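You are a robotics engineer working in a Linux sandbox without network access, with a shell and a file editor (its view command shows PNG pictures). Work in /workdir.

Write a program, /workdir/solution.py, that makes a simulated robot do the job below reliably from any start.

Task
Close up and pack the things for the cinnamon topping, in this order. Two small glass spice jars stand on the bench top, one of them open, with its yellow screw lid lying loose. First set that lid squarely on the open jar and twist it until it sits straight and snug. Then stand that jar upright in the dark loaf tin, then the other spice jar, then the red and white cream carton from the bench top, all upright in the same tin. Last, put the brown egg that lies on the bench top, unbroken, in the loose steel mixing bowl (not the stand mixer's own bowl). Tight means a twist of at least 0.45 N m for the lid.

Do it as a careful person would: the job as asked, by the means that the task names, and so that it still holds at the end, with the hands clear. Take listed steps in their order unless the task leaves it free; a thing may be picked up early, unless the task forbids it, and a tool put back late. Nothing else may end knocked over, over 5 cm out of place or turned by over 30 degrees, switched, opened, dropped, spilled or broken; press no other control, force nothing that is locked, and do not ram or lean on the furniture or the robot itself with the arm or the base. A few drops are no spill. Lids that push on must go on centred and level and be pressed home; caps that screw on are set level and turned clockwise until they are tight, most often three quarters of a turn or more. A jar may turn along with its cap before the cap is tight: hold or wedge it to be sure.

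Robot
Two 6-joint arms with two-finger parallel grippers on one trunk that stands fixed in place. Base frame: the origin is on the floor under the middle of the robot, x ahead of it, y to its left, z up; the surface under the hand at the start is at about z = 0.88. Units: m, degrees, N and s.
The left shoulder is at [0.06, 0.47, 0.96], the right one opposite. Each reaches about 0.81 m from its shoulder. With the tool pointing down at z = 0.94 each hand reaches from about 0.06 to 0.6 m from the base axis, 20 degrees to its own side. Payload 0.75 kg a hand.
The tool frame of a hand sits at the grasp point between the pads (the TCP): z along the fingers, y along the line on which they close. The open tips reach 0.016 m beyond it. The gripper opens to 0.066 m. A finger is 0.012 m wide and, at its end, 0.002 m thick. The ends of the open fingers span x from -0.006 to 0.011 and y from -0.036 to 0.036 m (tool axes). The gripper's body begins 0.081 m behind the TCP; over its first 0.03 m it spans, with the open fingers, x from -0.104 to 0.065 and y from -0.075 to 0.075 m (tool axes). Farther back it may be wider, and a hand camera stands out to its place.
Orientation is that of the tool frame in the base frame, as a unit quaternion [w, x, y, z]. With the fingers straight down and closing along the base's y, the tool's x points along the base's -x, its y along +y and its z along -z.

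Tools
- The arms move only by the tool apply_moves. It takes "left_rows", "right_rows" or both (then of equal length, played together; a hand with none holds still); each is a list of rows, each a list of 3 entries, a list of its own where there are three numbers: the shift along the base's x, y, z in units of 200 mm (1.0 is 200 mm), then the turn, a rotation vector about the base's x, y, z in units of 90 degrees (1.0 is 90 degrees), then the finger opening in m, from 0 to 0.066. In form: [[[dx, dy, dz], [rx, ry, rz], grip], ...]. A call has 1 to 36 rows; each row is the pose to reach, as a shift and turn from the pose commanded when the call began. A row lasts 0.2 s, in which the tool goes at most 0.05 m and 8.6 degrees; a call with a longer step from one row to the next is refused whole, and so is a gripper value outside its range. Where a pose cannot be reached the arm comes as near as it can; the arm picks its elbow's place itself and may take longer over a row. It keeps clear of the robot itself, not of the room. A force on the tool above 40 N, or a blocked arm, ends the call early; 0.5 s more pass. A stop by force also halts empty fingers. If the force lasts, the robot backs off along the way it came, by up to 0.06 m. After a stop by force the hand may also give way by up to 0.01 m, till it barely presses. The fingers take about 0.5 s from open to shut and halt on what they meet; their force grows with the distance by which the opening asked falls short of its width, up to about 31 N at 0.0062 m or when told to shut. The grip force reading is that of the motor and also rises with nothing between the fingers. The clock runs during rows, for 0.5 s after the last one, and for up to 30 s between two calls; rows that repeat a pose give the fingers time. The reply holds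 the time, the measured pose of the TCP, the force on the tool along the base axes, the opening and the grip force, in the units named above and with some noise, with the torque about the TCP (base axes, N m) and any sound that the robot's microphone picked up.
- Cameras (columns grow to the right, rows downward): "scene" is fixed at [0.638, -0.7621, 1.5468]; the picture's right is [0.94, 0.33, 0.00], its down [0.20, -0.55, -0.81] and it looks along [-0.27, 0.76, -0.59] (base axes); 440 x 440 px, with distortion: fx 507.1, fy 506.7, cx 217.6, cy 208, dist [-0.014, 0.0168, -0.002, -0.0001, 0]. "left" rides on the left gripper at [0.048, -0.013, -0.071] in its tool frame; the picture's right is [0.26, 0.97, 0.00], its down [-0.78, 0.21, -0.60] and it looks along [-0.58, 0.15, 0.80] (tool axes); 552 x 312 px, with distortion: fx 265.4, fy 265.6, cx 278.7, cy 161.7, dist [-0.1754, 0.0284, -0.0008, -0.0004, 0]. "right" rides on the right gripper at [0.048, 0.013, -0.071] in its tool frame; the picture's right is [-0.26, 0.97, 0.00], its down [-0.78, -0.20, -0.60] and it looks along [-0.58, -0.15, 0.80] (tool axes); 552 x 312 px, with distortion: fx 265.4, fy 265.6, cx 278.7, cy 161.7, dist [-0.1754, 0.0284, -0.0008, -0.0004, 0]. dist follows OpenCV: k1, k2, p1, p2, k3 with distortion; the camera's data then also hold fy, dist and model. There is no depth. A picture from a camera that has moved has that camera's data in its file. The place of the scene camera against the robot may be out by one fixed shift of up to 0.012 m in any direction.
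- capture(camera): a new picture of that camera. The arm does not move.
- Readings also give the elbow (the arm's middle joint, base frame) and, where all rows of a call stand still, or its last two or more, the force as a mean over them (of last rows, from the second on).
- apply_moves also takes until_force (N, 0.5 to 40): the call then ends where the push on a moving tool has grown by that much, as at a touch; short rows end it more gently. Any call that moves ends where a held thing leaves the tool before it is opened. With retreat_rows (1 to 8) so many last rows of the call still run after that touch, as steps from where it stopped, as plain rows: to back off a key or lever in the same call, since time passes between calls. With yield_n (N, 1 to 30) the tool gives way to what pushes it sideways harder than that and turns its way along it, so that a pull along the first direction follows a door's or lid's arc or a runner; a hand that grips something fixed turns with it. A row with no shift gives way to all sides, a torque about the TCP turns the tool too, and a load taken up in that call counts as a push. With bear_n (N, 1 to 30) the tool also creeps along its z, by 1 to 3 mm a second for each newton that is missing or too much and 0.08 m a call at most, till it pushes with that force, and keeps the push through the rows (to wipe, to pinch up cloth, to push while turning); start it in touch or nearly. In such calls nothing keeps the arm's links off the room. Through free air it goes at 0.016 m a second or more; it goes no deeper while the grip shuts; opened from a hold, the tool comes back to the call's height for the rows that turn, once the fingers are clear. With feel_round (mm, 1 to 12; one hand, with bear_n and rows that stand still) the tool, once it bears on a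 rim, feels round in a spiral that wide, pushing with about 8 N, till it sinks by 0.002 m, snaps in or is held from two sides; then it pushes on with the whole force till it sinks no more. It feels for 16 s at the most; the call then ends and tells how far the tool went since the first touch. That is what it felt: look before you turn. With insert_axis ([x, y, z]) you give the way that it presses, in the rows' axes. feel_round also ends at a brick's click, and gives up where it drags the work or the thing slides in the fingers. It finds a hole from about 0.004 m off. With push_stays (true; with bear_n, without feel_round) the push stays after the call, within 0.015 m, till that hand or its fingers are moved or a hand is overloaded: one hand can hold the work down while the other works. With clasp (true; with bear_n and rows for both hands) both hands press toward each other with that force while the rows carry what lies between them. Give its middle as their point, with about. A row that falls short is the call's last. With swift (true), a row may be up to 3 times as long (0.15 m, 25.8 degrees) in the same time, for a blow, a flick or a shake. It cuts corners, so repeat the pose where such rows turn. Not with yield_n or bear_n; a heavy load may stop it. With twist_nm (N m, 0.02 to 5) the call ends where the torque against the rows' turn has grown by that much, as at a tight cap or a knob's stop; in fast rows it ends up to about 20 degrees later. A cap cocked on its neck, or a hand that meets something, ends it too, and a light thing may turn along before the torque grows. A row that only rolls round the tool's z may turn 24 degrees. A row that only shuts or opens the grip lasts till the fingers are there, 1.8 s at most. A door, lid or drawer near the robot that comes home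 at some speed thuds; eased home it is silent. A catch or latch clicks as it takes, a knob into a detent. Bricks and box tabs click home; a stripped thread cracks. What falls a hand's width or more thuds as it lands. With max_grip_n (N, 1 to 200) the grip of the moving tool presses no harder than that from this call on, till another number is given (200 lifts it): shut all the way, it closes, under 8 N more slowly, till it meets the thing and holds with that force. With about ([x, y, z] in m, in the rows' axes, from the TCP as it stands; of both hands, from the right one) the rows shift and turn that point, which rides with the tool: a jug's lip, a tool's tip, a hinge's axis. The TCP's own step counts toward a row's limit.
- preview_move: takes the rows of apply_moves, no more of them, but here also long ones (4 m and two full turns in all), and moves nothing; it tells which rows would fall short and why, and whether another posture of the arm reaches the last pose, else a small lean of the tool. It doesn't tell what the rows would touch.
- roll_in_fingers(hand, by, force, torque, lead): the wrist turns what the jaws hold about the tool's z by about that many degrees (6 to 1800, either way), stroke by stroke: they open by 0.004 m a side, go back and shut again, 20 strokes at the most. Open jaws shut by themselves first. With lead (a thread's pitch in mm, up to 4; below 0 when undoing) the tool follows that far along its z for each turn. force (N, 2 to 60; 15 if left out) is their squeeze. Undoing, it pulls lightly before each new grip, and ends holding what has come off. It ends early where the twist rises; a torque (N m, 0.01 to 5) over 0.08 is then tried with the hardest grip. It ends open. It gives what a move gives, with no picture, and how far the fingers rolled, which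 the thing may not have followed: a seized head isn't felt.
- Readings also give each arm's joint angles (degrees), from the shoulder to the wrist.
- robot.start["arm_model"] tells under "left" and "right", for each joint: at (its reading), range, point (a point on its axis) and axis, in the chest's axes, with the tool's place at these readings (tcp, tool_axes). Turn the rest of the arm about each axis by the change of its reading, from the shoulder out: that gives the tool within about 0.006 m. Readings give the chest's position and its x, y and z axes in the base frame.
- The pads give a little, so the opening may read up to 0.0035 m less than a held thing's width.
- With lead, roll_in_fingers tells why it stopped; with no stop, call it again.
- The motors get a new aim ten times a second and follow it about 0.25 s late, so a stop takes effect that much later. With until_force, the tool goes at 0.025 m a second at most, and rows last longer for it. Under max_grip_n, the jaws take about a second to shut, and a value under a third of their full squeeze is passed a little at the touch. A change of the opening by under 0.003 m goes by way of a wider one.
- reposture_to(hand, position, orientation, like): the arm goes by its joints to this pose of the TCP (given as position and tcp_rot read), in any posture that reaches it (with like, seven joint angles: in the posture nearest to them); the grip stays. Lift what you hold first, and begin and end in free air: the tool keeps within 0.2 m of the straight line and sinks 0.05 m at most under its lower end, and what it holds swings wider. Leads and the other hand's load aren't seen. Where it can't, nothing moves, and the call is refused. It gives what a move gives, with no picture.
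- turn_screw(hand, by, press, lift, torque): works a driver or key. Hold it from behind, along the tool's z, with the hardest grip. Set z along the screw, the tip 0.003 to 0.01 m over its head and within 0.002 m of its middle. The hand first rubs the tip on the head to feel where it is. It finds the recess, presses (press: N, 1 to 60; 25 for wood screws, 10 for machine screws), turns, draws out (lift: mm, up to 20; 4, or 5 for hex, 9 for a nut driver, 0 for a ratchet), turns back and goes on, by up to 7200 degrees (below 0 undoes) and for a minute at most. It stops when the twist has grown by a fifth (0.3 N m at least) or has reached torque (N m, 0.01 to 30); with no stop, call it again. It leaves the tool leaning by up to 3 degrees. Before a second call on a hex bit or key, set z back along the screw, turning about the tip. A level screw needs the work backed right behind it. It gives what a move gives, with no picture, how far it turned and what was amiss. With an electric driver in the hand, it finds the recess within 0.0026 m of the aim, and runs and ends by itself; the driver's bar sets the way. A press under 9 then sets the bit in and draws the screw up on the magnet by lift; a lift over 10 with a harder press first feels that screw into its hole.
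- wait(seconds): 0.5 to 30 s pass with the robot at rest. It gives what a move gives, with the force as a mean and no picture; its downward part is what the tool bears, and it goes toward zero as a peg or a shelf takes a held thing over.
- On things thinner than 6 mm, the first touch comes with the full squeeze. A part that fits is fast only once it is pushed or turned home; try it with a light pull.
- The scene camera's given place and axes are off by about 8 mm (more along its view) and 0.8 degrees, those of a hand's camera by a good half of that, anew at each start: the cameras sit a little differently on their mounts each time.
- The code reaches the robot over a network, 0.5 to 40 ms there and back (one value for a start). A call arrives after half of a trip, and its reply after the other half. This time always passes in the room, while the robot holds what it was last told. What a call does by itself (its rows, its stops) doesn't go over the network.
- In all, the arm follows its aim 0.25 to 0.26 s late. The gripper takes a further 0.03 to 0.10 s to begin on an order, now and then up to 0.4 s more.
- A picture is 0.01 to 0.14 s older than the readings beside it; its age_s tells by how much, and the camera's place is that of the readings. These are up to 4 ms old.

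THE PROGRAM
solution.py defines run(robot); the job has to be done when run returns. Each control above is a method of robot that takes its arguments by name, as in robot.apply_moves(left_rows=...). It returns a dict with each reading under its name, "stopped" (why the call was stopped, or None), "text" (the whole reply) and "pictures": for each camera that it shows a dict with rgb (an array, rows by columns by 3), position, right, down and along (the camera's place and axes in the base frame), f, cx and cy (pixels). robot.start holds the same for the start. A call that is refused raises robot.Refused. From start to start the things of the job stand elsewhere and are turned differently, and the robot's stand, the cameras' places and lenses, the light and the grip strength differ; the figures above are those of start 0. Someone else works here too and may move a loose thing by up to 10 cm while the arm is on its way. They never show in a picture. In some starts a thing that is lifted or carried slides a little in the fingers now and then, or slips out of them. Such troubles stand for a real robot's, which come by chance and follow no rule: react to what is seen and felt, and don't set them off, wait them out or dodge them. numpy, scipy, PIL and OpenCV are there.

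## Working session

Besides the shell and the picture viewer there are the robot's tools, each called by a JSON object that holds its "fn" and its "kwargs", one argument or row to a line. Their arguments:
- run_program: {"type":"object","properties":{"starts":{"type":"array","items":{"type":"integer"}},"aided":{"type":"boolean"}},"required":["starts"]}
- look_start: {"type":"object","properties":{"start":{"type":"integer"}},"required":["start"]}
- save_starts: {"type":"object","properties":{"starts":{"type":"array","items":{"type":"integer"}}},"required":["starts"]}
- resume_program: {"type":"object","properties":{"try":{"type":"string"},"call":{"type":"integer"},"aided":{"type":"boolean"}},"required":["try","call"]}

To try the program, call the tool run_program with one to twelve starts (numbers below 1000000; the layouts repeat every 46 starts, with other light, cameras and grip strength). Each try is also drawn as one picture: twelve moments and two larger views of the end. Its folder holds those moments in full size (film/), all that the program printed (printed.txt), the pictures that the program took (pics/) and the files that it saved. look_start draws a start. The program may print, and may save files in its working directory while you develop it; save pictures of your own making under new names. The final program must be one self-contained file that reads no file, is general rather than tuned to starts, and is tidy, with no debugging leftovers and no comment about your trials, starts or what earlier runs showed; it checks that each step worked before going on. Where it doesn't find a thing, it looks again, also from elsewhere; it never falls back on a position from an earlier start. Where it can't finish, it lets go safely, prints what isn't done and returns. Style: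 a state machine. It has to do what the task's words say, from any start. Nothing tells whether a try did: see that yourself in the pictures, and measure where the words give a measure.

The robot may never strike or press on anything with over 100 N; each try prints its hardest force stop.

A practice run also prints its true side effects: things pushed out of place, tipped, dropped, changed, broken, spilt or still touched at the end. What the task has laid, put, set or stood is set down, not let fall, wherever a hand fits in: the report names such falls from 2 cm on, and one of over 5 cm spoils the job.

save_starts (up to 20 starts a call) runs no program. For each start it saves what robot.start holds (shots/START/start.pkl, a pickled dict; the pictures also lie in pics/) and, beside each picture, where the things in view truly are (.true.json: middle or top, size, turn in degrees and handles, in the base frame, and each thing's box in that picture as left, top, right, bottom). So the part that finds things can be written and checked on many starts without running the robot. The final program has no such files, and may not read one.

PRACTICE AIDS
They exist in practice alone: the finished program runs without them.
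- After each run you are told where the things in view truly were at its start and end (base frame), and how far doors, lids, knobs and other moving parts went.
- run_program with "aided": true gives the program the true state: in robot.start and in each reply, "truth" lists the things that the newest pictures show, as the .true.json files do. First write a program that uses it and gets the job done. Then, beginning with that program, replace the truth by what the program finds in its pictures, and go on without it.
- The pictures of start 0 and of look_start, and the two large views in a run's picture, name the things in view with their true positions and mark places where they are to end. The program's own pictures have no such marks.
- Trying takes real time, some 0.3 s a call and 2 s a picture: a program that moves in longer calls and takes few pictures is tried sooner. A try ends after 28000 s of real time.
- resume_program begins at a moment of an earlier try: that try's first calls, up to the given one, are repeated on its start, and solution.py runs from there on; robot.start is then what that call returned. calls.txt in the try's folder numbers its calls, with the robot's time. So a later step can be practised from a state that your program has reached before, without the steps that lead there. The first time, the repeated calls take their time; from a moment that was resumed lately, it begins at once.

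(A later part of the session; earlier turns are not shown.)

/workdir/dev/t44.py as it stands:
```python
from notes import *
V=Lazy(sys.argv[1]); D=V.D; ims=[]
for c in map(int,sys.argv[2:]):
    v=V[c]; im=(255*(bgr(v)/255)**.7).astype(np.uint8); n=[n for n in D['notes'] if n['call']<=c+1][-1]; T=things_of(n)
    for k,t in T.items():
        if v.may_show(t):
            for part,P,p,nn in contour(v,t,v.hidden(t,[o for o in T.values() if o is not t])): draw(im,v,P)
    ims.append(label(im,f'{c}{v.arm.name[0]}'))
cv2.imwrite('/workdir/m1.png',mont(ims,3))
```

```bash
cd /workdir && cat src/p1_base.py | sed -n 150,289p; cat dev/lib.py; cat dev/b.sh
```

```text
            pose = pose @ make_pose(point - rotation @ point, rotation)
        return pose @ self.tool, np.array(axes), np.array(points)

    def forward(self, angles):
        return self.chain(angles)[0]

    def postures(self, goals):
        """Joint angles for poses, with the elbow up, and how much further the arm could stretch there."""
        upper, lower = self.points[2] - self.shoulder, self.points[4] - self.points[2]
        axes = goals[..., :3, :3] @ self.tool[:3, :3].T
        wrist = goals[..., :3, 3] + axes @ (self.points[4] - self.tool[:3, 3]) - self.shoulder
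        a, b = norm(upper), norm(lower)
        c = np.clip(norm(wrist), 0.1, a + b - 1e-9)
        heading, rise = np.arctan2(wrist[..., 1], wrist[..., 0]), np.arcsin(unit(wrist)[..., 2])
        pitch = np.arctan2(upper[2], upper[0]) - rise - np.arccos((a * a + c * c - b * b) / (2 * a * c))
        forearm = np.arctan2(lower[2], lower[0]) - rise + np.arccos((b * b + c * c - a * a) / (2 * b * c))
        rest = Rotation.from_euler("YZ", -np.stack([forearm, heading], -1)).as_matrix() @ axes
        roll, bend = np.arctan2(rest[..., 1, 2], rest[..., 0, 2]), np.arccos(np.clip(rest[..., 2, 2], -1, 1))
        spin = np.arctan2(rest[..., 1, 0] - rest[..., 0, 1], rest[..., 0, 0] + rest[..., 1, 1]) - roll
        angles = np.stack([heading, pitch, forearm - pitch, roll, bend, wrapped(spin, 2 * np.pi)], -1)
        return angles * np.sign(self.axes.sum(1)), a + b - norm(wrist)

    def inverse(self, goal, near, strict=True):
        """The joint angles for a pose that are nearest to the given ones; None if it is out of reach."""
        angles, spare = self.postures(goal)
        flipped = angles * [1, 1, 1, 1, -1, 1] + [0, 0, 0, np.pi, 0, np.pi]
        angles = near + min((wrapped(option - near, 2 * np.pi) for option in (angles, flipped)), key=norm)
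        return angles if not strict or (spare > self.SLACK and self.leeway(angles) > 0) else None

    def leeway(self, angles):
        """How near the joints come to their limits."""
        return np.minimum(angles - self.limits[:, 0], self.limits[:, 1] - angles).min(-1)

    def correction(self, read_angles):
        """What turns a pose that is read at these joint angles into the true one."""
        return self.forward(read_angles + self.errors[:6]) @ np.linalg.inv(self.forward(read_angles))

    def mount_error(self):
        return make_pose(self.errors[6:9], turn(self.errors[9:]))


# ---------------------------------------------------------------------------------------------
# Pictures
# ---------------------------------------------------------------------------------------------

def finger_block(*sections):
    """Points of a piece of a finger, between sections of (z, lowest x, highest x, thickness)."""
    return np.array([[x, y, z] for z, x_low, x_high, thickness in np.linspace(*sections, 5)
                     for x in (x_low, x_high) for y in (0.0, thickness)])


FINGER_BLOCKS = [finger_block((0.016, -0.006, 0.006, 0.002), (-0.045, -0.019, 0.026, 0.020)),
                 finger_block((-0.045, -0.019, 0.026, 0.020), (-0.085, -0.030, 0.026, 0.035))]


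def colour_maps(rgb):
    """How well each pixel fits each colour. The tint is about zero for grey things; bright light bleaches it."""
    red, green, blue = np.log(rgb + 8).transpose(2, 0, 1)
    tint, light = red - green - 0.29 * (green - blue) - 0.08, rgb[..., 0]
    bleached = 0.17 * ramp(light, 145, 245) + 0.08 * ramp(light, 235, 252) * ramp(rgb[..., 1], 225, 200)
    return {"yellow": ramp(tint, -0.08, -0.18) * ramp(green - blue, 0.3, 0.55) * ramp(light, 50, 100),
            "brown": ramp(tint + bleached, 0.06, 0.16) * ramp(tint, 0.75, 0.55) * ramp(light, 80, 140),
            "red": ramp(tint, 0.4, 0.7) * ramp(light, 25, 50)}


class View:
    """A picture of a hand camera, with the camera's true pose."""

    def __init__(self, picture, arm, read_angles, opening):
        self.arm, self.read_angles, self.opening = arm, read_angles, opening
        self.rgb = np.asarray(picture["rgb"])
        self.lens = np.array([[picture["f"], 0, picture["cx"]],
                              [0, picture.get("fy", picture["f"]), picture["cy"]], [0, 0, 1]])
        self.distortion = np.asarray(picture.get("dist", np.zeros(5)), float)
        self.read_pose = read_camera(picture)
        self.update()
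        smooth = cv2.GaussianBlur(self.rgb.astype(np.float32), (0, 0), 0.7)
        self.channels = smooth @ np.float32([[0.4, 1.5, 0.0], [0.45, -1.5, 0.8], [0.15, 0.0, -0.8]])
        self.colours = colour_maps(smooth)
        self.fingers, self.other_hand = self.finger_mask(4), []

    def update(self):
        seat = self.arm.correction(self.read_angles) @ self.read_pose
        self.pose = seat @ self.arm.mount_error()
        self.position = self.pose[:3, 3]
        self.tool = seat @ np.linalg.inv(self.arm.mount)

    def project(self, points):
        """Pixels of points; those behind or far beside the camera land outside the picture."""
        local = (np.asarray(points) - self.position) @ self.pose[:3, :3]
        flat = local[..., :2] / np.maximum(local[..., 2:], 1e-4)
        flat = flat * np.minimum(1.0, 2.5 / np.maximum(norm(flat), 1e-9))[..., None]
        x, y = flat[..., 0], flat[..., 1]
        k1, k2, p1, p2, k3 = self.distortion
        r2 = x * x + y * y
        radial = 1 + r2 * (k1 + r2 * (k2 + r2 * k3))
        u = x * radial + 2 * p1 * x * y + p2 * (r2 + 2 * x * x)
        v = y * radial + p1 * (r2 + 2 * y * y) + 2 * p2 * x * y
        return np.stack([u, v], -1) * np.diag(self.lens)[:2] + self.lens[:2, 2]

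    def local_rays(self, pixels):
        flat = cv2.undistortPointsIter(np.asarray(pixels, float).reshape(-1, 1, 2), self.lens, self.distortion,
                                       None, None, (cv2.TERM_CRITERIA_COUNT, 40, 0)).reshape(-1, 2)
        return unit(np.c_[flat, np.ones(len(flat))])

    def outline(self, points, margin=0):
        """Mask of what the convex body with these points covers."""
        mask = np.zeros(self.rgb.shape[:2], np.uint8)
        hull = cv2.convexHull(np.round(self.project(points)).astype(np.int32))
        cv2.fillConvexPoly(mask, hull, 1)
        if margin:
            cv2.polylines(mask, [hull], True, 1, 2 * margin)
        return mask > 0

    def finger_mask(self, margin):
        gap = self.opening / 2 + 0.0015
        return np.any([self.outline(apply(self.tool, (block + [0, gap, 0]) * [1, side, 1]), margin)
                       for side in (-1, 1) for block in FINGER_BLOCKS], 0)

    def shows(self, pixels, blocked):
        """Which of the pixels lie in the picture and are not blocked."""
        spots = np.clip(np.round(pixels).astype(int), 2, np.array(blocked.shape[::-1]) - 3)
        return (norm(spots - pixels) < 1) & ~blocked[spots[..., 1], spots[..., 0]]

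    def may_show(self, thing):
        return self.shows(self.project(apply(thing.pose, thing.shape.points)), self.fingers).mean() > 0.15

    def hidden(self, thing, others):
        """Mask of the fingers, and of the other hand and the other things where they stand before a thing."""
        mask = self.fingers.copy()
        for points in self.other_hand:
            if norm(points.mean(0) - self.position) < norm(thing.middle() - self.position) - 0.02:
                mask |= self.outline(points, 8)
        for other in filter(self.may_show, others):
            points = apply(other.pose, other.shape.points)
            if other.holds(thing):
                mask |= self.outline(points) & ~self.outline(apply(other.pose, other.shape.parts[1].points))
            elif thing.holds(other) or norm(other.middle() - self.position) < norm(thing.middle() - self.position):
                mask |= self.outline(points, 2) & (thing.pose[2, 3] < points[:, 2].max() - 0.015)
        return mask
import glob,pickle,sys,os,time
_src=''.join(open(f).read() for f in sorted(glob.glob('/workdir/src/p[0-9]*.py')))
open('/workdir/dev/_all.py','w').write(_src)
from _all import *
from montage import mont
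np.set_printoptions(precision=2,suppress=True,linewidth=200)
def load_old(run):
    D=pickle.load(open(f'/workdir/runs/{run}/log.pkl','rb')); arms={h:Arm(h,D['start']) for h in HANDS}
    V=[View(e['pic'],arms[e['cam']],np.radians(e['read'][e['cam']+'_joint angles'])[Arm.JOINTS],e['read'][e['cam']+'_width']) for e in D['log']]
    return D,arms,V
def load(run,calib=True,nsurvey=22):
    """returns D, arms, views (each with .call, .stack, .truth), things"""
    D=pickle.load(open(f'/workdir/runs/{run}/log.pkl','rb')); arms={h:Arm(h,D['start']) for h in HANDS}
    rd=dict(D['start']); V=[]; D['scene']=[]
    for k,(n,kw,r,st) in enumerate(D['calls']):
        if n=='capture':
            h=kw['camera']; p=dict(r['pictures'][h]); p['rgb']=cv2.imdecode(p['rgb'],1)
            if h=='scene': D['scene'].append(p); continue
            v=View(p,arms[h],np.radians(rd[h+'_joint angles'])[Arm.JOINTS],rd[h+'_width']); v.call=k+1; v.stack=st; v.truth=r.get('truth'); V.append(v)
        elif 'time' in r: rd.update(r)
    if calib:
        f=f'/workdir/dev/cache/{run}.pkl'; os.makedirs('/workdir/dev/cache',exist_ok=True)
        if calib=='new' or not os.path.exists(f):
            calibrate(list(arms.values()),V[:nsurvey]); pickle.dump({h:a.errors for h,a in arms.items()},open(f,'wb'))
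        for h,e in pickle.load(open(f,'rb')).items(): arms[h].errors=e
        for v in V: v.update(); v.fingers=v.finger_mask(4)
    return D,arms,V
def true_things(D):
    T={}
    for tr in [D['start'].get('truth')]+[c[2].get('truth') for c in D['calls'][:47]]:
        for t in tr or []:
            c=np.array(t.get('centre',t.get('top'))); n=t['name']
            if n=='lid': n='lid' if c[2]<.9 else 'jarlid' if c[2]<1 else 'cap'
            n={'single cream carton':'carton','loaf tin':'tin','tin':'x','steel mixing bowl':'bowl'}.get(n,n)
            T.setdefault(n+(f'{c[1]:.3f}' if n=='spice jar' else ''),(c,t.get('yaw'),t))
    for k in [k for k in T if k.startswith('spice')]:
        v=T.pop(k); T['jar2' if norm(v[0][:2]-T['jarlid'][0][:2])<.01 else 'jar1']=v
    return T
def bgr(v): return np.ascontiguousarray(v.rgb[:,:,::-1])
def draw(im,v,P,col=(0,255,0),s=1):
    for u in v.project(P):
        if abs(u).max()<2000: cv2.circle(im,tuple(np.round(((u+.5)*s-.5)*8).astype(int)),4 if s==1 else 8,col,-1,cv2.LINE_AA,3)
def label(im,t): cv2.putText(im,str(t),(4,14),0,0.5,(0,255,0),1); return im
SURV=sorted(os.path.basename(p) for p in glob.glob('/workdir/runs/007_*'))
SH=dict(lid=LID,jar1=OPEN_JAR,jar2=JAR,carton=CARTON,egg=EGG,tin=TIN,bowl=BOWL)
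def truth_things(D,off=(0,0,0)):
    T=true_things(D)
    return {n:Thing(s,make_pose(np.r_[T[n][0][:2],.88]+off,turn(UP*np.radians(T[n][1] if s.symmetry else 0)))) for n,s in SH.items() if n in T}
def crop(v,th,others=(),size=200,margin=1.25,dots=True):
    px=v.project(apply(th.pose,th.shape.points)); c=(px.min(0)+px.max(0))/2; r=max((px.max(0)-px.min(0)).max()/2*margin,12); s=size/2/r
    M=np.array([[s,0,size/2-c[0]*s],[0,s,size/2-c[1]*s]]); im=cv2.warpAffine((255*(bgr(v)/255)**.7).astype(np.uint8),M,(size,size),flags=cv2.INTER_CUBIC)
    if dots:
        for part,P,p,n in contour(v,th,v.hidden(th,others)):
            for u in p@M[:,:2].T+M[:,2]: cv2.circle(im,tuple(np.round(u*8).astype(int)),7,(0,255,0),-1,cv2.LINE_AA,3)
    return im
#!/bin/bash
# b.sh: build the program with recorder and spy;  b.sh final: without
cd /workdir
if [ "$1" = final ]; then cat src/p[1-9]*.py > solution.py; else cat src/p[1-9]*.py dev/rec.py dev/spy.py $1 > solution.py; fi
python3 -c "import solution" && python3 -m pyflakes solution.py 2>/dev/null | head
```

```bash
cd /workdir && grep -n "== pick carton" runs/034_start23018/out.txt; awk '/== pick carton/{f=1} f' runs/034_start23018/out.txt | cut -c1-210 | head -230
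```

```text
174:[177 344s] == pick carton real 1031s
300:[256 500s] == pick carton real 1532s
[177 344s] == pick carton real 1031s
[177 344s]    plan left cost 8.9 lean 45 h 0.078 q [  14.    0.  121.   51.   66. -111.] goal [0.4946 0.0637 0.888 ]
[178 349s]       l [0.3522 0.3227 1.033 ] err [-1.7  0.7  0.3] 0.3 F [0. 0. 5.] w 0.066  
[179 349s]    sight carton [179] d [ 1.2 -0.  -0.5] [0.3419 0.2524 0.8835] tilt0 s0.47 
[180 350s]       l [0.3551 0.3224 1.031 ] err [ 0.1  0.4 -1.1] 0.4 F [-13.   3.  -2.] w 0.066  
[181 352s]       l [0.3443 0.2607 0.9711] err [ 0.8 -0.1  1.2] 0.3 F [2. 1. 7.] w 0.066  
[182 354s]       l [0.342  0.2526 0.9616] err [0.1 0.1 0.2] 0.3 F [2. 1. 8.] w 0.066  
[183 355s]       grip l 0.0 w 0.0551 33.5 [0.3417 0.2522 0.9615] 
[184 357s]       l [0.3402 0.2518 1.0479] err [-0.5 -0.7 -4. ] 0.7 F [ -0.  -2. -13.] w 0.0546  
[184 357s] == carry carton real 1059s
[185 357s]       truth single cream carton [0.335, 0.254, 1.0] 79.0 1
[185 357s]       truth lid [0.337, 0.254, 1.064] 79.0 1
[185 357s]    load carton [185] w 0.0546 slid(tool) [-0.5  0.2  1.6] [-0.   1.7 -0. ] [0.3392 0.2528 0.9692] tilt2 s0.48  sank 1
[187 361s]       l [0.4941 0.068  1.0447] err [-0.4  2.6 -3.2] 0.8 F [-22.  16.  -9.] w 0.0546  
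[188 361s]       truth spice jar [0.524, -0.148, 0.934] 66.0 0
[188 361s]       truth spice jar [0.538, -0.083, 0.934] -55.0 0
[188 361s]       truth single cream carton [0.491, 0.071, 0.996] 90.0 1
[188 361s]       truth egg [0.5, -0.274, 0.901] -91.0 94
[188 361s]       truth lid [0.491, 0.07, 1.061] 90.0 1
[188 361s]       truth lid [0.538, -0.083, 0.978] -55.0 0
[188 361s]       truth loaf tin [0.536, -0.082, 0.915] -104.0 0
[188 361s]       truth lid [0.524, -0.148, 0.979] -2.0 0
[188 361s]    load carton [188] w 0.0546 slid(tool) [0.  0.3 0.4] [-0.   1.6  0. ] [0.4943 0.069  0.9656] tilt2 s0.47  sank 0
[189 361s]       truth egg [0.504, -0.282, 0.901] -87.0 106
[189 361s]    stays tin False [188, 189] 0.26 mark 0.0
[189 361s]    SEARCH tin
[190 368s]       r [ 0.2022 -0.0255  1.1765] err [-0.   0.4  0.4] 0.3 F [ -2. -24. -17.] w 0.0559  
[191 368s]       truth egg [0.502, -0.266, 0.9] -86.0 99
[192 372s]       r [ 0.3037 -0.2258  1.1757] err [-0.7 -0.5 -0.4] 0.2 F [ 8. 10. 10.] w 0.0559  
[194 376s]       r [ 0.2706 -0.3795  1.1699] err [ 0.6  0.5 -0.1] 0.3 F [ 9.  1. 10.] w 0.0559  
[195 376s]    stays tin False [191] 0.27 mark 0.0
[195 376s]    find tin 3 [ 0.5401 -0.0858  0.8837] tilt0 s0.68
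[195 376s]    stays open jar False [189] 0.13 mark 0.42
[195 376s]    SEARCH open jar
[196 383s]       r [ 0.256  -0.1084  1.1767] err [-0.8 -0.   0.6] 0.2 F [ -4. -18. -14.] w 0.0559  
[198 387s]       r [ 0.3936 -0.2721  1.1624] err [ 1.7 -0.3 -0.7] 0.5 F [13.  9. 11.] w 0.0559  
[200 391s]       r [ 0.4953 -0.4466  1.1769] err [-0.3 -0.2  0.8] 0.1 F [-20.   5. -15.] w 0.0559  
[201 391s]       truth lid [0.493, 0.068, 1.06] 90.0 1
[202 396s]       r [ 0.2691 -0.3798  1.169 ] err [-0.9  0.1 -1. ] 0.5 F [ 8. -1. 10.] w 0.0559  
[203 396s]    stays open jar False [197, 199, 201, 203] 0.25 mark 0.49
[203 396s]    find open jar 4 [ 0.5266 -0.1528  0.8875] tilt0 s0.76
[203 396s] !! Setback in carry: there is no way to bring the carton to its place
[203 396s] == recover carton real 1255s
[203 396s] == carry carton real 1255s
[204 396s]       truth single cream carton [0.492, 0.069, 0.994] 90.0 1
[204 396s]    load carton [204] w 0.0546 slid(tool) [-0.4 -0.  -0.3] [-0.   0.9  0. ] [0.4955 0.0678 0.9643] tilt3 s0.48  sank -0
[206 404s]       l [ 0.5549 -0.025   1.0477] err [-0.  -3.7 -4.6] 0.9 F [ 10. -12.   6.] w 0.0546  stopped in row 14 (left hand): the force on the tool passed its limit at 40 N (the readings are from after the 
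[206 404s] !! Setback in carry: the left arm was stopped: stopped in row 14 (left hand): the force on the tool passed its limit at 40 N (the readings are from after the stop); the commanded pose is now the meas
[206 404s] == recover carton real 1281s
[206 404s] == carry carton real 1281s
[207 404s]       truth spice jar [0.533, -0.195, 0.934] 39.0 0
[207 404s]       truth spice jar [0.575, -0.143, 0.934] -82.0 0
[207 404s]       truth single cream carton [0.554, -0.02, 0.999] 150.0 2
[207 404s]       truth lid [0.555, -0.022, 1.064] 150.0 2
[207 404s]       truth lid [0.575, -0.143, 0.978] -82.0 0
[207 404s]       truth loaf tin [0.574, -0.141, 0.915] -131.0 0
[207 404s]       truth lid [0.533, -0.195, 0.979] -29.0 0
[207 404s]       truth steel mixing bowl [0.722, -0.213, 0.927] -114.0 0
[207 404s]    load carton [207] w 0.0546 slid(tool) [1.  1.2 0.6] [-0.   3.6 -0. ] [ 0.5545 -0.0216  0.9682] tilt4 s0.44  sank 1
[208 404s]    stays tin False [207, 208] 0.22 mark 0.0
[208 404s]    SEARCH tin
[209 410s]       r [ 0.2492 -0.0653  1.1748] err [ 1.2  1.  -1.3] 0.8 F [ -4. -21. -16.] w 0.0559  
[211 414s]       r [ 0.4009 -0.2154  1.1629] err [ 1.6 -0.6 -0.2] 0.3 F [14. 12. 12.] w 0.0559  
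[213 417s]       r [ 0.5207 -0.3788  1.1766] err [ 0.2 -0.8  0.4] 0.5 F [-25.   2. -17.] w 0.0559  
[215 423s]       r [ 0.2695 -0.3792  1.1691] err [-0.5  0.8 -0.9] 0.6 F [ 8. -3.  9.] w 0.0559  
[216 423s]    stays tin False [210] 0.27 mark 0.0
[216 423s]    find tin 4 [ 0.5766 -0.1441  0.8842] tilt0 s0.66
[216 423s]    track bowl [208] d [ 8. -9.  3.] 0.50 wide [ 16. -17.   1.] 0.63
[216 423s]    stays open jar False [207, 208] 0.11 mark 0.0
[216 423s]    SEARCH open jar
[217 429s]       r [ 0.2792 -0.1335  1.177 ] err [-1.5  0.4  0.9] 0.3 F [ -5. -17. -13.] w 0.0559  
[219 433s]       r [ 0.4015 -0.31    1.1622] err [ 2.1 -0.4 -0.9] 0.6 F [13.  7. 10.] w 0.0559  
[221 437s]       r [ 0.4852 -0.4943  1.1773] err [-0.8 -0.8  1.2] 0.3 F [-19.   8. -15.] w 0.0559  
[222 437s]       truth lid [0.556, -0.022, 1.061] 150.0 2
[223 442s]       r [ 0.2701 -0.379   1.1684] err [ 0.1  1.  -1.6] 0.8 F [ 7.  1. 10.] w 0.0559  
[224 442s]    stays open jar False [218, 220, 222, 224] 0.27 mark 0.08
[224 442s]    find open jar 4 [ 0.5351 -0.1978  0.8872] tilt0 s0.76
[224 442s]    stays egg False [208] 0.08 mark 0.0
[224 442s]    SEARCH egg
[225 450s]       r [ 0.3072 -0.1386  1.1773] err [-0.6  0.5  1.1] 0.3 F [ -6. -17. -13.] w 0.0559  
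[226 450s]       truth single cream carton [0.554, -0.02, 0.996] 150.0 2
[227 454s]       r [ 0.4192 -0.3205  1.1624] err [ 0.9 -0.4 -0.7] 0.6 F [14.  7. 10.] w 0.0559  
[229 457s]       r [ 0.4958 -0.5082  1.1766] err [-0.5 -0.5  0.5] 0.4 F [-20.   9. -16.] w 0.0559  
[231 462s]       r [ 0.2697 -0.3802  1.1687] err [-0.3 -0.2 -1.3] 0.2 F [6. 2. 8.] w 0.0559  
[232 462s]    stays egg False [228, 230, 232] 0.09 mark 0.0
[232 462s]    find egg 4 [ 0.5036 -0.2691  0.8833] tilt0 s0.83
[232 462s] !! Setback in carry: there is no way to bring the carton to its place
[232 462s] == recover carton real 1453s
[232 462s] == carry carton real 1453s
[233 462s]    load carton [233] w 0.0546 slid(tool) [-1.9 -1.4  4.1] [-0.  -0.3 -0. ] [ 0.5575 -0.0251  0.9631] tilt4 s0.46  sank 1
[234 462s]    track bowl [234] d [ 8. -7.  3.] 0.47 wide [ 16. -17.   1.] 0.62
[234 462s]    stays bowl False [234] 0.47 mark 0.0
[234 462s]    SEARCH bowl
[235 468s]       r [ 0.4428 -0.3247  1.1764] err [0.  0.1 0.3] 0.3 F [-13.  -3.  -9.] w 0.0559  
[237 471s]       r [ 0.2706 -0.3801  1.1706] err [ 0.6 -0.1  0.6] 0.7 F [ 7.  1. 10.] w 0.0559  
[238 471s]    find bowl 2 [ 0.7243 -0.2173  0.8838] tilt0 s0.67
[239 477s]       l [ 0.5481 -0.0196  1.047 ] err [ 139.3 -111.2    3.1] 14.7 F [-23.  28. -12.] w 0.0546  stopped in row 3 (left hand): the force on the tool passed its limit at 40 N (the readings are from afte
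[239 477s] !! Setback in carry: the left arm was stopped: stopped in row 3 (left hand): the force on the tool passed its limit at 40 N (the readings are from after the stop); the commanded pose is now the measu
[239 477s] == recover carton real 1490s
[239 477s] == carry carton real 1490s
[240 477s]       truth single cream carton [0.547, -0.015, 0.999] 151.0 2
[240 477s]       truth lid [0.548, -0.017, 1.063] 151.0 2
[240 477s]    load carton [240] w 0.0546 slid(tool) [ 0.  -0.1 -0.1] [-0.  -0.3 -0. ] [ 0.5512 -0.0203  0.9663] tilt3 s0.47  sank -0
[242 479s]       l [ 0.5376 -0.0188  1.0217] err [127.9 -22.2 -25.3] 5.2 F [-15.  18. -10.] w 0.0546  stopped in row 4 (left hand): the force on the tool passed its limit at 40 N (the readings are from after th
[242 479s] !! Setback in carry: the left arm was stopped: stopped in row 4 (left hand): the force on the tool passed its limit at 40 N (the readings are from after the stop); the commanded pose is now the measu
[242 479s] == recover carton real 1497s
[242 479s] == carry carton real 1497s
[243 479s]       truth single cream carton [0.535, -0.013, 0.974] 151.0 3
[243 479s]       truth lid [0.538, -0.016, 1.039] 151.0 3
[243 479s]    load carton [243] w 0.0546 slid(tool) [0.2 0.1 0. ] [0.  0.2 0. ] [ 0.5382 -0.0173  0.9408] tilt5 s0.45  sank 0
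[245 482s]       l [ 0.5256 -0.0151  1.0118] err [115.9 -18.3  -9.9] 6.1 F [-17.  23.  -9.] w 0.0546  stopped in row 4 (left hand): the force on the tool passed its limit at 40 N (the readings are from after th
[245 482s] !! Setback in carry: the left arm was stopped: stopped in row 4 (left hand): the force on the tool passed its limit at 40 N (the readings are from after the stop); the commanded pose is now the measu
[245 482s] == recover carton real 1503s
[246 483s]       l [ 0.5285 -0.0153  1.0028] err [ 2.9 -0.3  6. ] 0.7 F [ 5. -5.  4.] w 0.0546 press 
[247 485s]       l [ 0.5297 -0.0163  0.9971] err [ 1.1 -1.   9.3] 0.6 F [ 3. -3.  5.] w 0.0546 press 
[248 486s]       l [ 0.5319 -0.0177  0.9933] err [ 2.2 -1.5 11.2] 1.3 F [ 10. -14.  10.] w 0.0546 press 
[250 488s]       grip l 0.066 w 0.066 0.1 [ 0.5336 -0.0187  0.9978] 
[251 490s]       l [ 0.5349 -0.0209  1.0872] err [ 1.3 -2.2 14.4] 1.7 F [-22.  26. -11.] w 0.066  
[251 490s] == review carton real 1516s
[252 490s]       truth single cream carton [0.531, -0.015, 0.946] 152.0 0
[252 490s]       truth lid [0.531, -0.015, 1.011] 152.0 0
[253 493s]       r [ 0.2724 -0.3799  1.1703] err [2.4 0.1 0.3] 0.7 F [-6.  4. -8.] w 0.0559  
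[254 500s]       l [0.2719 0.383  1.1708] err [1.8 3.  0.8] 0.6 F [ 9. -3.  9.] w 0.066  
[256 500s]    sight carton [255] d [-2.7  1.  -2. ] [ 0.5327 -0.0185  0.8835] tilt3 s0.57 
[256 500s]    track carton [255] d [-1.  1. -0.] 0.63 wide [-1.  1.  1.] 0.56
[256 500s] == choose carton real 1532s
[256 500s] == pick carton real 1532s
[256 500s]    plan right cost 23.1 lean 45 h 0.105 q [ 37.  37.  59.  28.  45. -37.] goal [ 0.6164 -0.0992  0.8882]
[257 506s]       r [ 0.5084 -0.0864  1.0572] err [ 0.1 -0.  -1.5] 0.3 F [-16. -11.  -4.] w 0.066  
[258 506s]    sight carton [258] d [-8.8 -1.   1.5] [ 0.524  -0.0195  0.8851] tilt3 s0.40 
[259 507s]       r [ 0.5049 -0.0892  1.0607] err [-0.1 -0.1  0.5] 0.1 F [-18. -10.  -5.] w 0.066  
[260 510s]       r [ 0.5256 -0.0295  0.9983] err [-0.6  0.7 -0.1] 0.3 F [-18. -14.  -3.] w 0.066  
[261 511s]       r [ 0.5293 -0.0223  0.99  ] err [ 0.2 -0.1  0.1] 0.3 F [-18. -14.  -3.] w 0.066  
[262 512s]       grip r 0.0 w 0.0556 33.5 [ 0.5307 -0.0222  0.9904] 
[263 514s]       r [ 0.5383 -0.0216  1.0707] err [ 0.7  0.  -8.5] 1.0 F [-25. -17. -13.] w 0.0556  
[263 514s] == carry carton real 1552s
[264 514s]       truth single cream carton [0.537, -0.013, 1.027] 148.0 1
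[264 514s]       truth lid [0.537, -0.012, 1.092] 148.0 1
[264 514s]    load carton [264] w 0.0556 slid(tool) [0. 0. 0.] [0. 0. 0.] [ 0.5315 -0.02    0.9654] tilt4 s0.40 KEPT sank 1
[265 514s]    track tin [265] d [ 4. -3.  2.] 0.69 wide [ 5. -5.  1.] 0.58
[266 517s]       r [ 0.6175 -0.0992  1.0808] err [ 0.8 -0.6  1.1] 0.7 F [-28. -16. -14.] w 0.0556  
[267 517s]       truth single cream carton [0.62, -0.093, 1.037] 135.0 5
[267 517s]       truth lid [0.616, -0.089, 1.102] 135.0 5
[267 517s]    load carton [267] w 0.0556 slid(tool) [0. 0. 0.] [0. 0. 0.] [ 0.6183 -0.0997  0.9753] tilt1 s0.40 KEPT sank 2
[268 517s]    track tin [268] d [ 6. -7. -1.] 0.62 wide [ 7. -7. -1.] 0.50
[268 517s] == set_down carton real 1563s
[269 518s]       r [ 0.6144 -0.1038  1.0504] err [  5.7   3.9 -30.5] 2.8 F [-22. -13. -13.] w 0.0556  stopped in row 3 (right hand): the force on the tool passed its limit at 40 N (the readings are from after t
[269 518s] !! Setback in set_down: the right arm was stopped: stopped in row 3 (right hand): the force on the tool passed its limit at 40 N (the readings are from after the stop); the commanded pose is now the 
[269 518s] == recover carton real 1565s
[269 518s] == carry carton real 1565s
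[270 518s]       truth single cream carton [0.615, -0.098, 1.007] 134.0 5
[270 518s]       truth lid [0.614, -0.093, 1.071] 134.0 5
[270 518s]    load carton [270] w 0.0556 slid(tool) [0. 0. 0.] [0. 0. 0.] [ 0.6097 -0.107   0.945 ] tilt3 s0.40 KEPT sank 2
[271 518s]    track tin [271] d [ 6. -7. -0.] 0.63 wide [ 4. -4.  1.] 0.53
[271 518s] == set_down carton real 1568s
[272 520s]       r [ 0.6125 -0.1048  1.0275] err [  3.8   2.9 -22.9] 3.0 F [-20. -11. -11.] w 0.0556  stopped in row 3 (right hand): the force on the tool passed its limit at 40 N (the readings are from after t
[272 520s] !! Setback in set_down: the right arm was stopped: stopped in row 3 (right hand): the force on the tool passed its limit at 40 N (the readings are from after the stop); the commanded pose is now the 
[272 520s] == recover carton real 1571s
[272 520s] == carry carton real 1571s
[273 520s]       truth single cream carton [0.613, -0.099, 0.984] 135.0 5
[273 520s]       truth lid [0.613, -0.094, 1.048] 135.0 5
[273 520s]    load carton [273] w 0.0556 slid(tool) [0. 0. 0.] [0. 0. 0.] [ 0.6076 -0.1084  0.9221] tilt3 s0.40 KEPT sank 2
[274 520s]    track tin [274] d [ 8. -6. -2.] 0.60 wide [ 4. -4.  2.] 0.54
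[274 520s] == set_down carton real 1574s
[275 521s]       r [ 0.6114 -0.1059  1.0099] err [  2.7   1.7 -17.6] 2.4 F [-22. -12. -10.] w 0.0556  stopped in row 3 (right hand): the force on the tool passed its limit at 40 N (the readings are from after t
[275 521s] !! Setback in set_down: the right arm was stopped: stopped in row 3 (right hand): the force on the tool passed its limit at 40 N (the readings are from after the stop); the commanded pose is now the 
[275 521s] == recover carton real 1576s
[275 521s] == carry carton real 1576s
[276 521s]       truth single cream carton [0.612, -0.1, 0.966] 135.0 5
[276 521s]       truth lid [0.611, -0.095, 1.031] 135.0 5
[276 521s]    load carton [276] w 0.0556 slid(tool) [0. 0. 0.] [0. 0. 0.] [ 0.6076 -0.109   0.9045] tilt2 s0.40 KEPT sank 2
[277 521s] !! Setback in carry: there is no way to bring the carton to its place
[277 521s] == recover carton real 1626s
[277 521s] == carry carton real 1626s
[278 521s]    load carton [278] w 0.0556 slid(tool) [0. 0. 0.] [0. 0. 0.] [ 0.6076 -0.109   0.9045] tilt2 s0.40 KEPT sank 1
[279 521s] !! Setback in carry: there is no way to bring the carton to its place
[279 521s] == recover carton real 1719s
[279 521s] == carry carton real 1719s
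[280 521s]       truth lid [0.613, -0.095, 1.029] 135.0 5
[280 521s]    load carton [280] w 0.0556 slid(tool) [0. 0. 0.] [0. 0. 0.] [ 0.6076 -0.109   0.9045] tilt2 s0.40 KEPT sank 3
[281 521s] !! Setback in carry: there is no way to bring the carton to its place
[281 521s] == recover carton real 1811s
[282 613s]       r [ 0.6132 -0.1055  0.9961] err [1.8 0.4 1.2] 0.3 F [15.  8.  2.] w 0.0556 press 
[283 615s]       r [ 0.6171 -0.1065  0.9944] err [ 3.9 -1.  13.3] 1.6 F [19. 10.  8.] w 0.0551 press 
[285 617s]       grip r 0.066 w 0.066 0.1 [ 0.619  -0.1054  1.0025] 
[286 619s]       r [ 0.6204 -0.1055  1.0999] err [ 1.4 -0.1 22.3] 2.4 F [-27. -14. -12.] w 0.066  
[286 619s] == review carton real 1872s
[287 619s]       truth single cream carton [0.619, -0.104, 0.95] 136.0 0
[287 619s]       truth lid [0.619, -0.104, 1.015] 136.0 0
[288 625s]       r [ 0.2698 -0.3793  1.1696] err [-0.2  0.7 -0.4] 0.3 F [8. 4. 8.] w 0.066  
[290 625s]    sight carton [289, 290] d [ 1.2 -1.6 -0.6] [ 0.6184 -0.1096  0.8879] tilt1 s0.62 
[290 625s]    track carton [289, 290] d [ 0. -0. -0.] 0.66 wide [ 0. -0. -0.] 0.59
[290 625s]    track other jar [289] d [-0. -2.  1.] 0.44 wide [-1. -2.  2.] 0.45
[290 625s] == choose carton real 1882s
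[290 625s] == pick bowl real 1884s
[290 625s]    plan right cost 18.8 lean 36 h 0.088 q [ 19.  39.  56. -13.  52.  59.] goal [ 0.6658 -0.3221  0.8838]
[291 633s]       r [ 0.6497 -0.2942  1.0104] err [-1.1  0.5 -2.1] 0.3 F [-8. -3.  1.] w 0.0299  
[292 633s]    sight bowl [292] d [-0.1  1.   0.5] [ 0.7242 -0.2163  0.8842] tilt0 s0.51 
[293 635s]       r [ 0.6728 -0.2936  0.9845] err [ 0.1 -0.2  2.5] 0.2 F [-22.  -6.  -3.] w 0.0299  
[294 636s]       r [ 0.6813 -0.2927  0.973 ] err [1.6 0.7 0.8] 0.4 F [-11.  -3.   1.] w 0.0299  
[295 637s]       r [ 0.6791 -0.2939  0.9709] err [-0.6 -0.6 -1.3] 0.5 F [21.  7. -1.] w 0.0299  
[296 639s]       r [ 0.6796 -0.2925  0.9726] err [-0.1  0.8  0.4] 0.2 F [12.  4. -4.] w 0.0299  
[297 642s]       grip r 0.0 w 0.0044 13.7 [ 0.6806 -0.2926  0.9756] 
[297 642s] == slide bowl real 1903s
[298 646s]       r [ 0.6215 -0.3986  0.9741] err [-0.7 -0.3 -1.6] 0.3 F [22.  4.  0.] w 0.0044  
[300 648s]       grip r 0.0184 w 0.0185 0.1 [ 0.6216 -0.3996  0.9743] 
[301 649s]       r [ 0.5928 -0.4     1.0156] err [ 0.7 -0.4  0.8] 0.3 F [19.  2.  0.] w 0.0185  
[301 649s] == review bowl real 1915s
[302 649s]       truth steel mixing bowl [0.665, -0.318, 0.927] -114.0 0
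[303 654s]       r [ 0.2711 -0.3806  1.1708] err [ 1.1 -0.7  0.8] 0.2 F [8. 4. 8.] w 0.0185  
[305 654s]    sight bowl [305] d [-2.1 -0.1  0. ] [ 0.6637 -0.3222  0.8838] tilt0 s0.60 
[305 654s]    track bowl [305] d [ 1. -0. -1.] 0.63 wide [ 6. -0. -3.] 0.57
[305 654s] == choose bowl real 1924s
[305 654s] == pick egg real 1924s
[305 654s]    plan right cost 10.4 lean 24 h 0.024 q [ 22.  16. 102.  10.  39. -22.] goal None
[306 659s]       r [ 0.4773 -0.2867  0.9718] err [-0.9 -1.   0.2] 0.4 F [-1. -0.  4.] w 0.0647  
[307 659s]    sight egg [307] d [-0.7  0.1  0.5] [ 0.5029 -0.269   0.8838] tilt0 s0.81 
[308 660s]       r [ 0.478  -0.2859  0.9714] err [-0.1  0.7 -0.7] 0.3 F [-14.  -4.  -3.] w 0.0647  
[309 662s]       r [ 0.4969 -0.27    0.9201] err [0.7 1.5 1. ] 0.1 F [-7. -3.  3.] w 0.0647  
[310 663s]       r [ 0.5002 -0.269   0.9084] err [ 0.3 -0.6  0.3] 0.1 F [-1. -2.  6.] w 0.0647  
[311 665s]       grip r 0.0 w 0.0486 9.2 [ 0.4996 -0.2681  0.9076] 
[312 666s]       r [ 0.498  -0.2684  0.9193] err [-1.6 -0.3 -3.3] 0.5 F [  1.   1. -10.] w 0.0486  
[312 666s] == carry_egg egg real 1938s
[313 666s]       truth egg [0.5, -0.264, 0.912] -85.0 97
[313 666s]    load egg [313] w 0.0486 slid(tool) [-0.5  0.2  0.2] [-0.  -2.7  0. ] [ 0.5003 -0.266   0.8956] tilt2 s0.70  sank -0
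[315 674s]       r [ 0.6467 -0.3279  1.036 ] err [-0.2 -1.5 -2.4] 0.8 F [-3.  0. -3.] w 0.0367  stopped in row 30 (right hand): the held thing left the tool; the commanded pose is now the measured one
[315 674s] !! Setback in carry_egg: the right arm was stopped: stopped in row 30 (right hand): the held thing left the tool; the commanded pose is now the measured one
[315 674s] == recover egg real 1965s
[315 674s] == carry_egg egg real 1965s
[316 674s]       truth spice jar [0.542, -0.191, 0.934] 41.0 0
```

```bash
cd /workdir && awk '/^\[315 674s\] == recover egg/{f=1} f' runs/034_start23018/out.txt | cut -c1-210 | head -70; ls runs/034_start23018 runs/034_start23018/film
```

```text
[315 674s] == recover egg real 1965s
[315 674s] == carry_egg egg real 1965s
[316 674s]       truth spice jar [0.542, -0.191, 0.934] 41.0 0
[316 674s]       truth spice jar [0.581, -0.138, 0.934] -81.0 0
[316 674s]       truth single cream carton [0.623, -0.098, 0.95] 138.0 0
[316 674s]       truth egg [6.137, -1.299, -60.025] 149.0 153
[316 674s]       truth lid [0.542, -0.191, 0.979] -27.0 0
[316 674s]       truth lid [0.581, -0.138, 0.978] -81.0 0
[316 674s]       truth lid [0.623, -0.098, 1.015] 138.0 0
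[316 674s]       truth loaf tin [0.579, -0.137, 0.915] -130.0 0
[316 674s]    load egg [316] w 0.0367 slid(tool) [0. 0. 0.] [0. 0. 0.] [ 0.6624 -0.3259  1.018 ] tilt47 s0.70 KEPT sank 0
[317 674s]    track bowl [316, 317] d [ 2.  0. -2.] 0.60 wide [ 2.  0. -2.] 0.58
[317 674s]    track other jar [317] d [7. 3. 1.] 0.37 wide [6. 5. 2.] 0.38
[318 676s]       r [ 0.6458 -0.3252  1.0522] err [-1.   1.2 13.8] 1.6 F [6. 1. 8.] w 0.0  
[318 676s] !! Setback in carry_egg: the egg has left the fingers
[318 676s] == recover egg real 1989s
[320 678s]       grip r 0.014 w 0.014 0.1 [ 0.645  -0.3254  1.0532] 
[321 680s]       r [ 0.6282 -0.3303  1.1311] err [-0.6 -0.9  2.2] 0.3 F [-27.  -6. -16.] w 0.014  
[321 680s] == review egg real 1995s
[323 682s]       l [0.2712 0.3791 1.1675] err [ 1.1 -1.  -2.4] 0.9 F [-4. -5. -5.] w 0.066  
[324 689s]       r [ 0.27   -0.3801  1.1696] err [-0.  -0.1 -0.4] 0.2 F [ 7.  3. 10.] w 0.014  
[326 689s]    sight egg [322] d [ 7.2 -0.6  4.4] [ 0.6694 -0.3238  0.8972] tilt49 s0.14 NOT SEEN
[326 689s] == choose egg real 2012s
[326 689s] == pick bowl real 2012s
[326 689s]    plan right cost 5.3 lean 36 h 0.088 q [ 9. 21. 86. -8. 38. 49.] goal [ 0.7193 -0.226   0.8838]
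[327 694s]       r [ 0.5893 -0.3995  1.0105] err [-0.8 -0.  -1.9] 0.5 F [-6. -1.  2.] w 0.0299  
[328 694s]    sight bowl [328] d [2.7 1.8 0.2] [ 0.6664 -0.3204  0.884 ] tilt0 s0.53 
[329 695s]       r [ 0.593  -0.3973  1.0142] err [0.2 0.4 1.5] 0.3 F [-15.  -3.  -2.] w 0.0299  
[330 697s]       r [ 0.6154 -0.3972  0.9827] err [0.4 0.3 0.9] 0.2 F [-16.  -3.  -1.] w 0.0299  
[331 698s]       r [ 0.6224 -0.3985  0.9721] err [ 0.5 -1.   0.1] 0.2 F [-10.  -2.   2.] w 0.0299  
[332 700s]       grip r 0.0 w 0.0044 11.9 [ 0.6233 -0.3988  0.9721] 
[332 700s] == slide bowl real 2035s
[333 704s]       r [ 0.6765 -0.3053  0.9723] err [ 0.3 -0.9  0.2] 0.5 F [-24.  -9.  -1.] w 0.0044  
[335 706s]       grip r 0.0184 w 0.0185 0.1 [ 0.6764 -0.3048  0.9728] 
[336 708s]       r [ 0.6468 -0.3034  1.0113] err [-0.3  1.4 -2. ] 0.4 F [24.  7.  2.] w 0.0185  
[336 708s] == review bowl real 2077s
[337 708s]       truth steel mixing bowl [0.716, -0.223, 0.927] -114.0 0
[338 713s]       r [ 0.2705 -0.3796  1.1714] err [0.5 0.3 1.4] 0.4 F [7. 5. 9.] w 0.0185  
[340 713s]    track bowl [337, 339, 340] d [ 2. -1. -2.] 0.57 wide [ 2. -1. -2.] 0.56
[340 713s] == choose bowl real 2091s
[340 713s] !! The job is done.
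runs/034_start23018:
calls.txt
film
film.png
log.pkl
out.txt
pics
printed.txt
solution.py

runs/034_start23018/film:
00_0s.png
01_32s.png
02_59s.png
03_86s.png
04_150s.png
05_191s.png
06_239s.png
07_298s.png
08_372s.png
09_468s.png
10_581s.png
11_713s.png
```

View /workdir/runs/034_start23018/film.png

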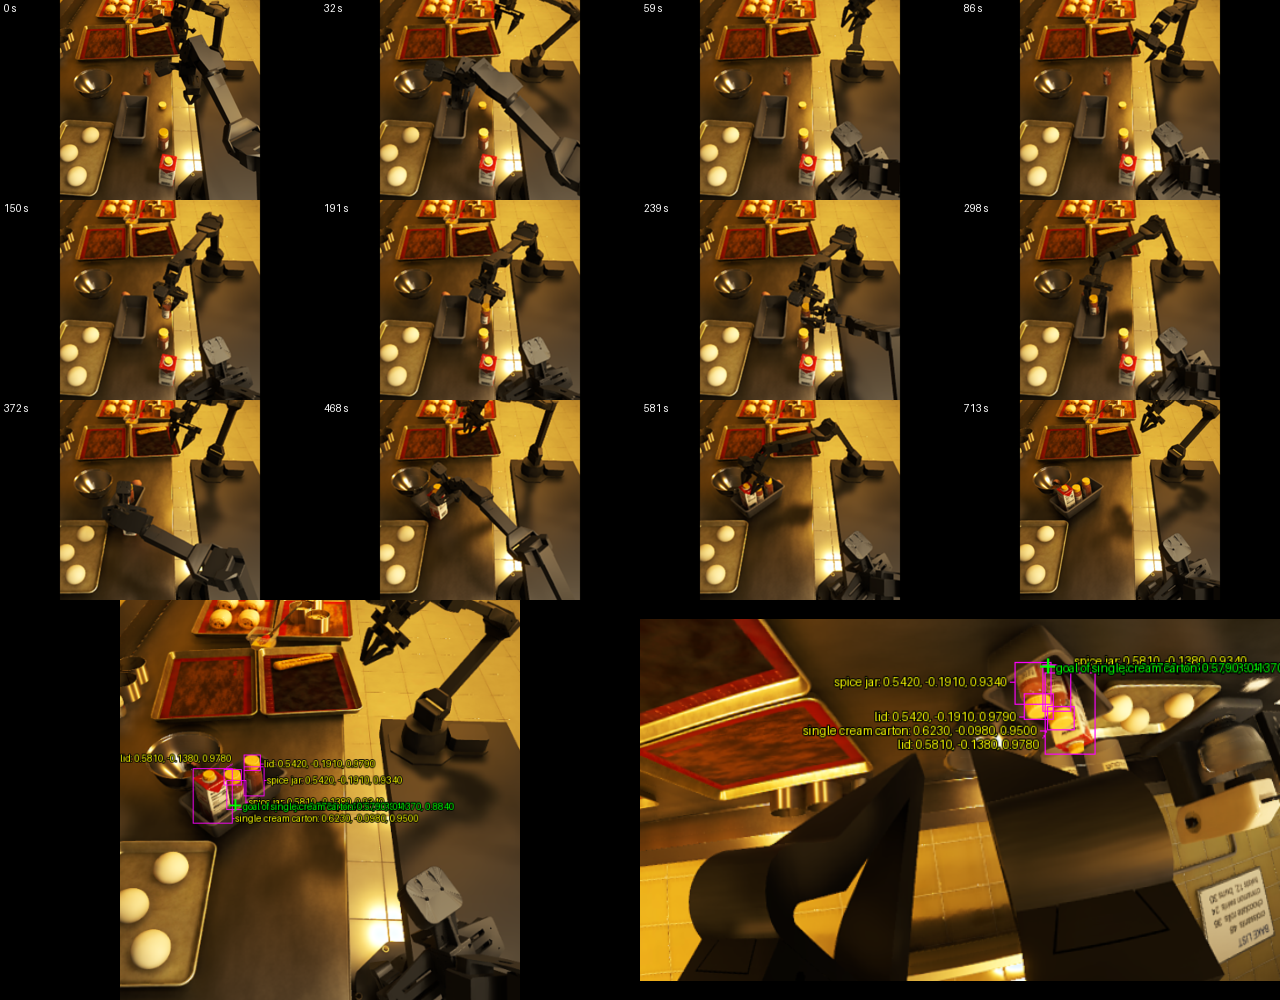

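```bash
cd /workdir && sed -n 305,325p runs/034_start23018/calls.txt | cut -c1-200; cd dev && python3 t44.py 034_start23018 307 313 316 322 337 339
```

```text
305 653.8 s capture
306 659.0 s apply_moves
307 659.0 s capture
308 660.2 s apply_moves
309 662.1 s apply_moves
310 663.2 s apply_moves
311 665.2 s apply_moves
312 666.5 s apply_moves
313 666.5 s capture
314 666.5 s capture
315 673.6 s apply_moves
316 673.6 s capture
317 673.7 s capture
318 676.1 s apply_moves
319 676.9 s apply_moves
320 678.0 s apply_moves
321 680.1 s apply_moves
322 680.1 s capture
323 681.8 s apply_moves
324 688.8 s apply_moves
325 688.8 s capture
```

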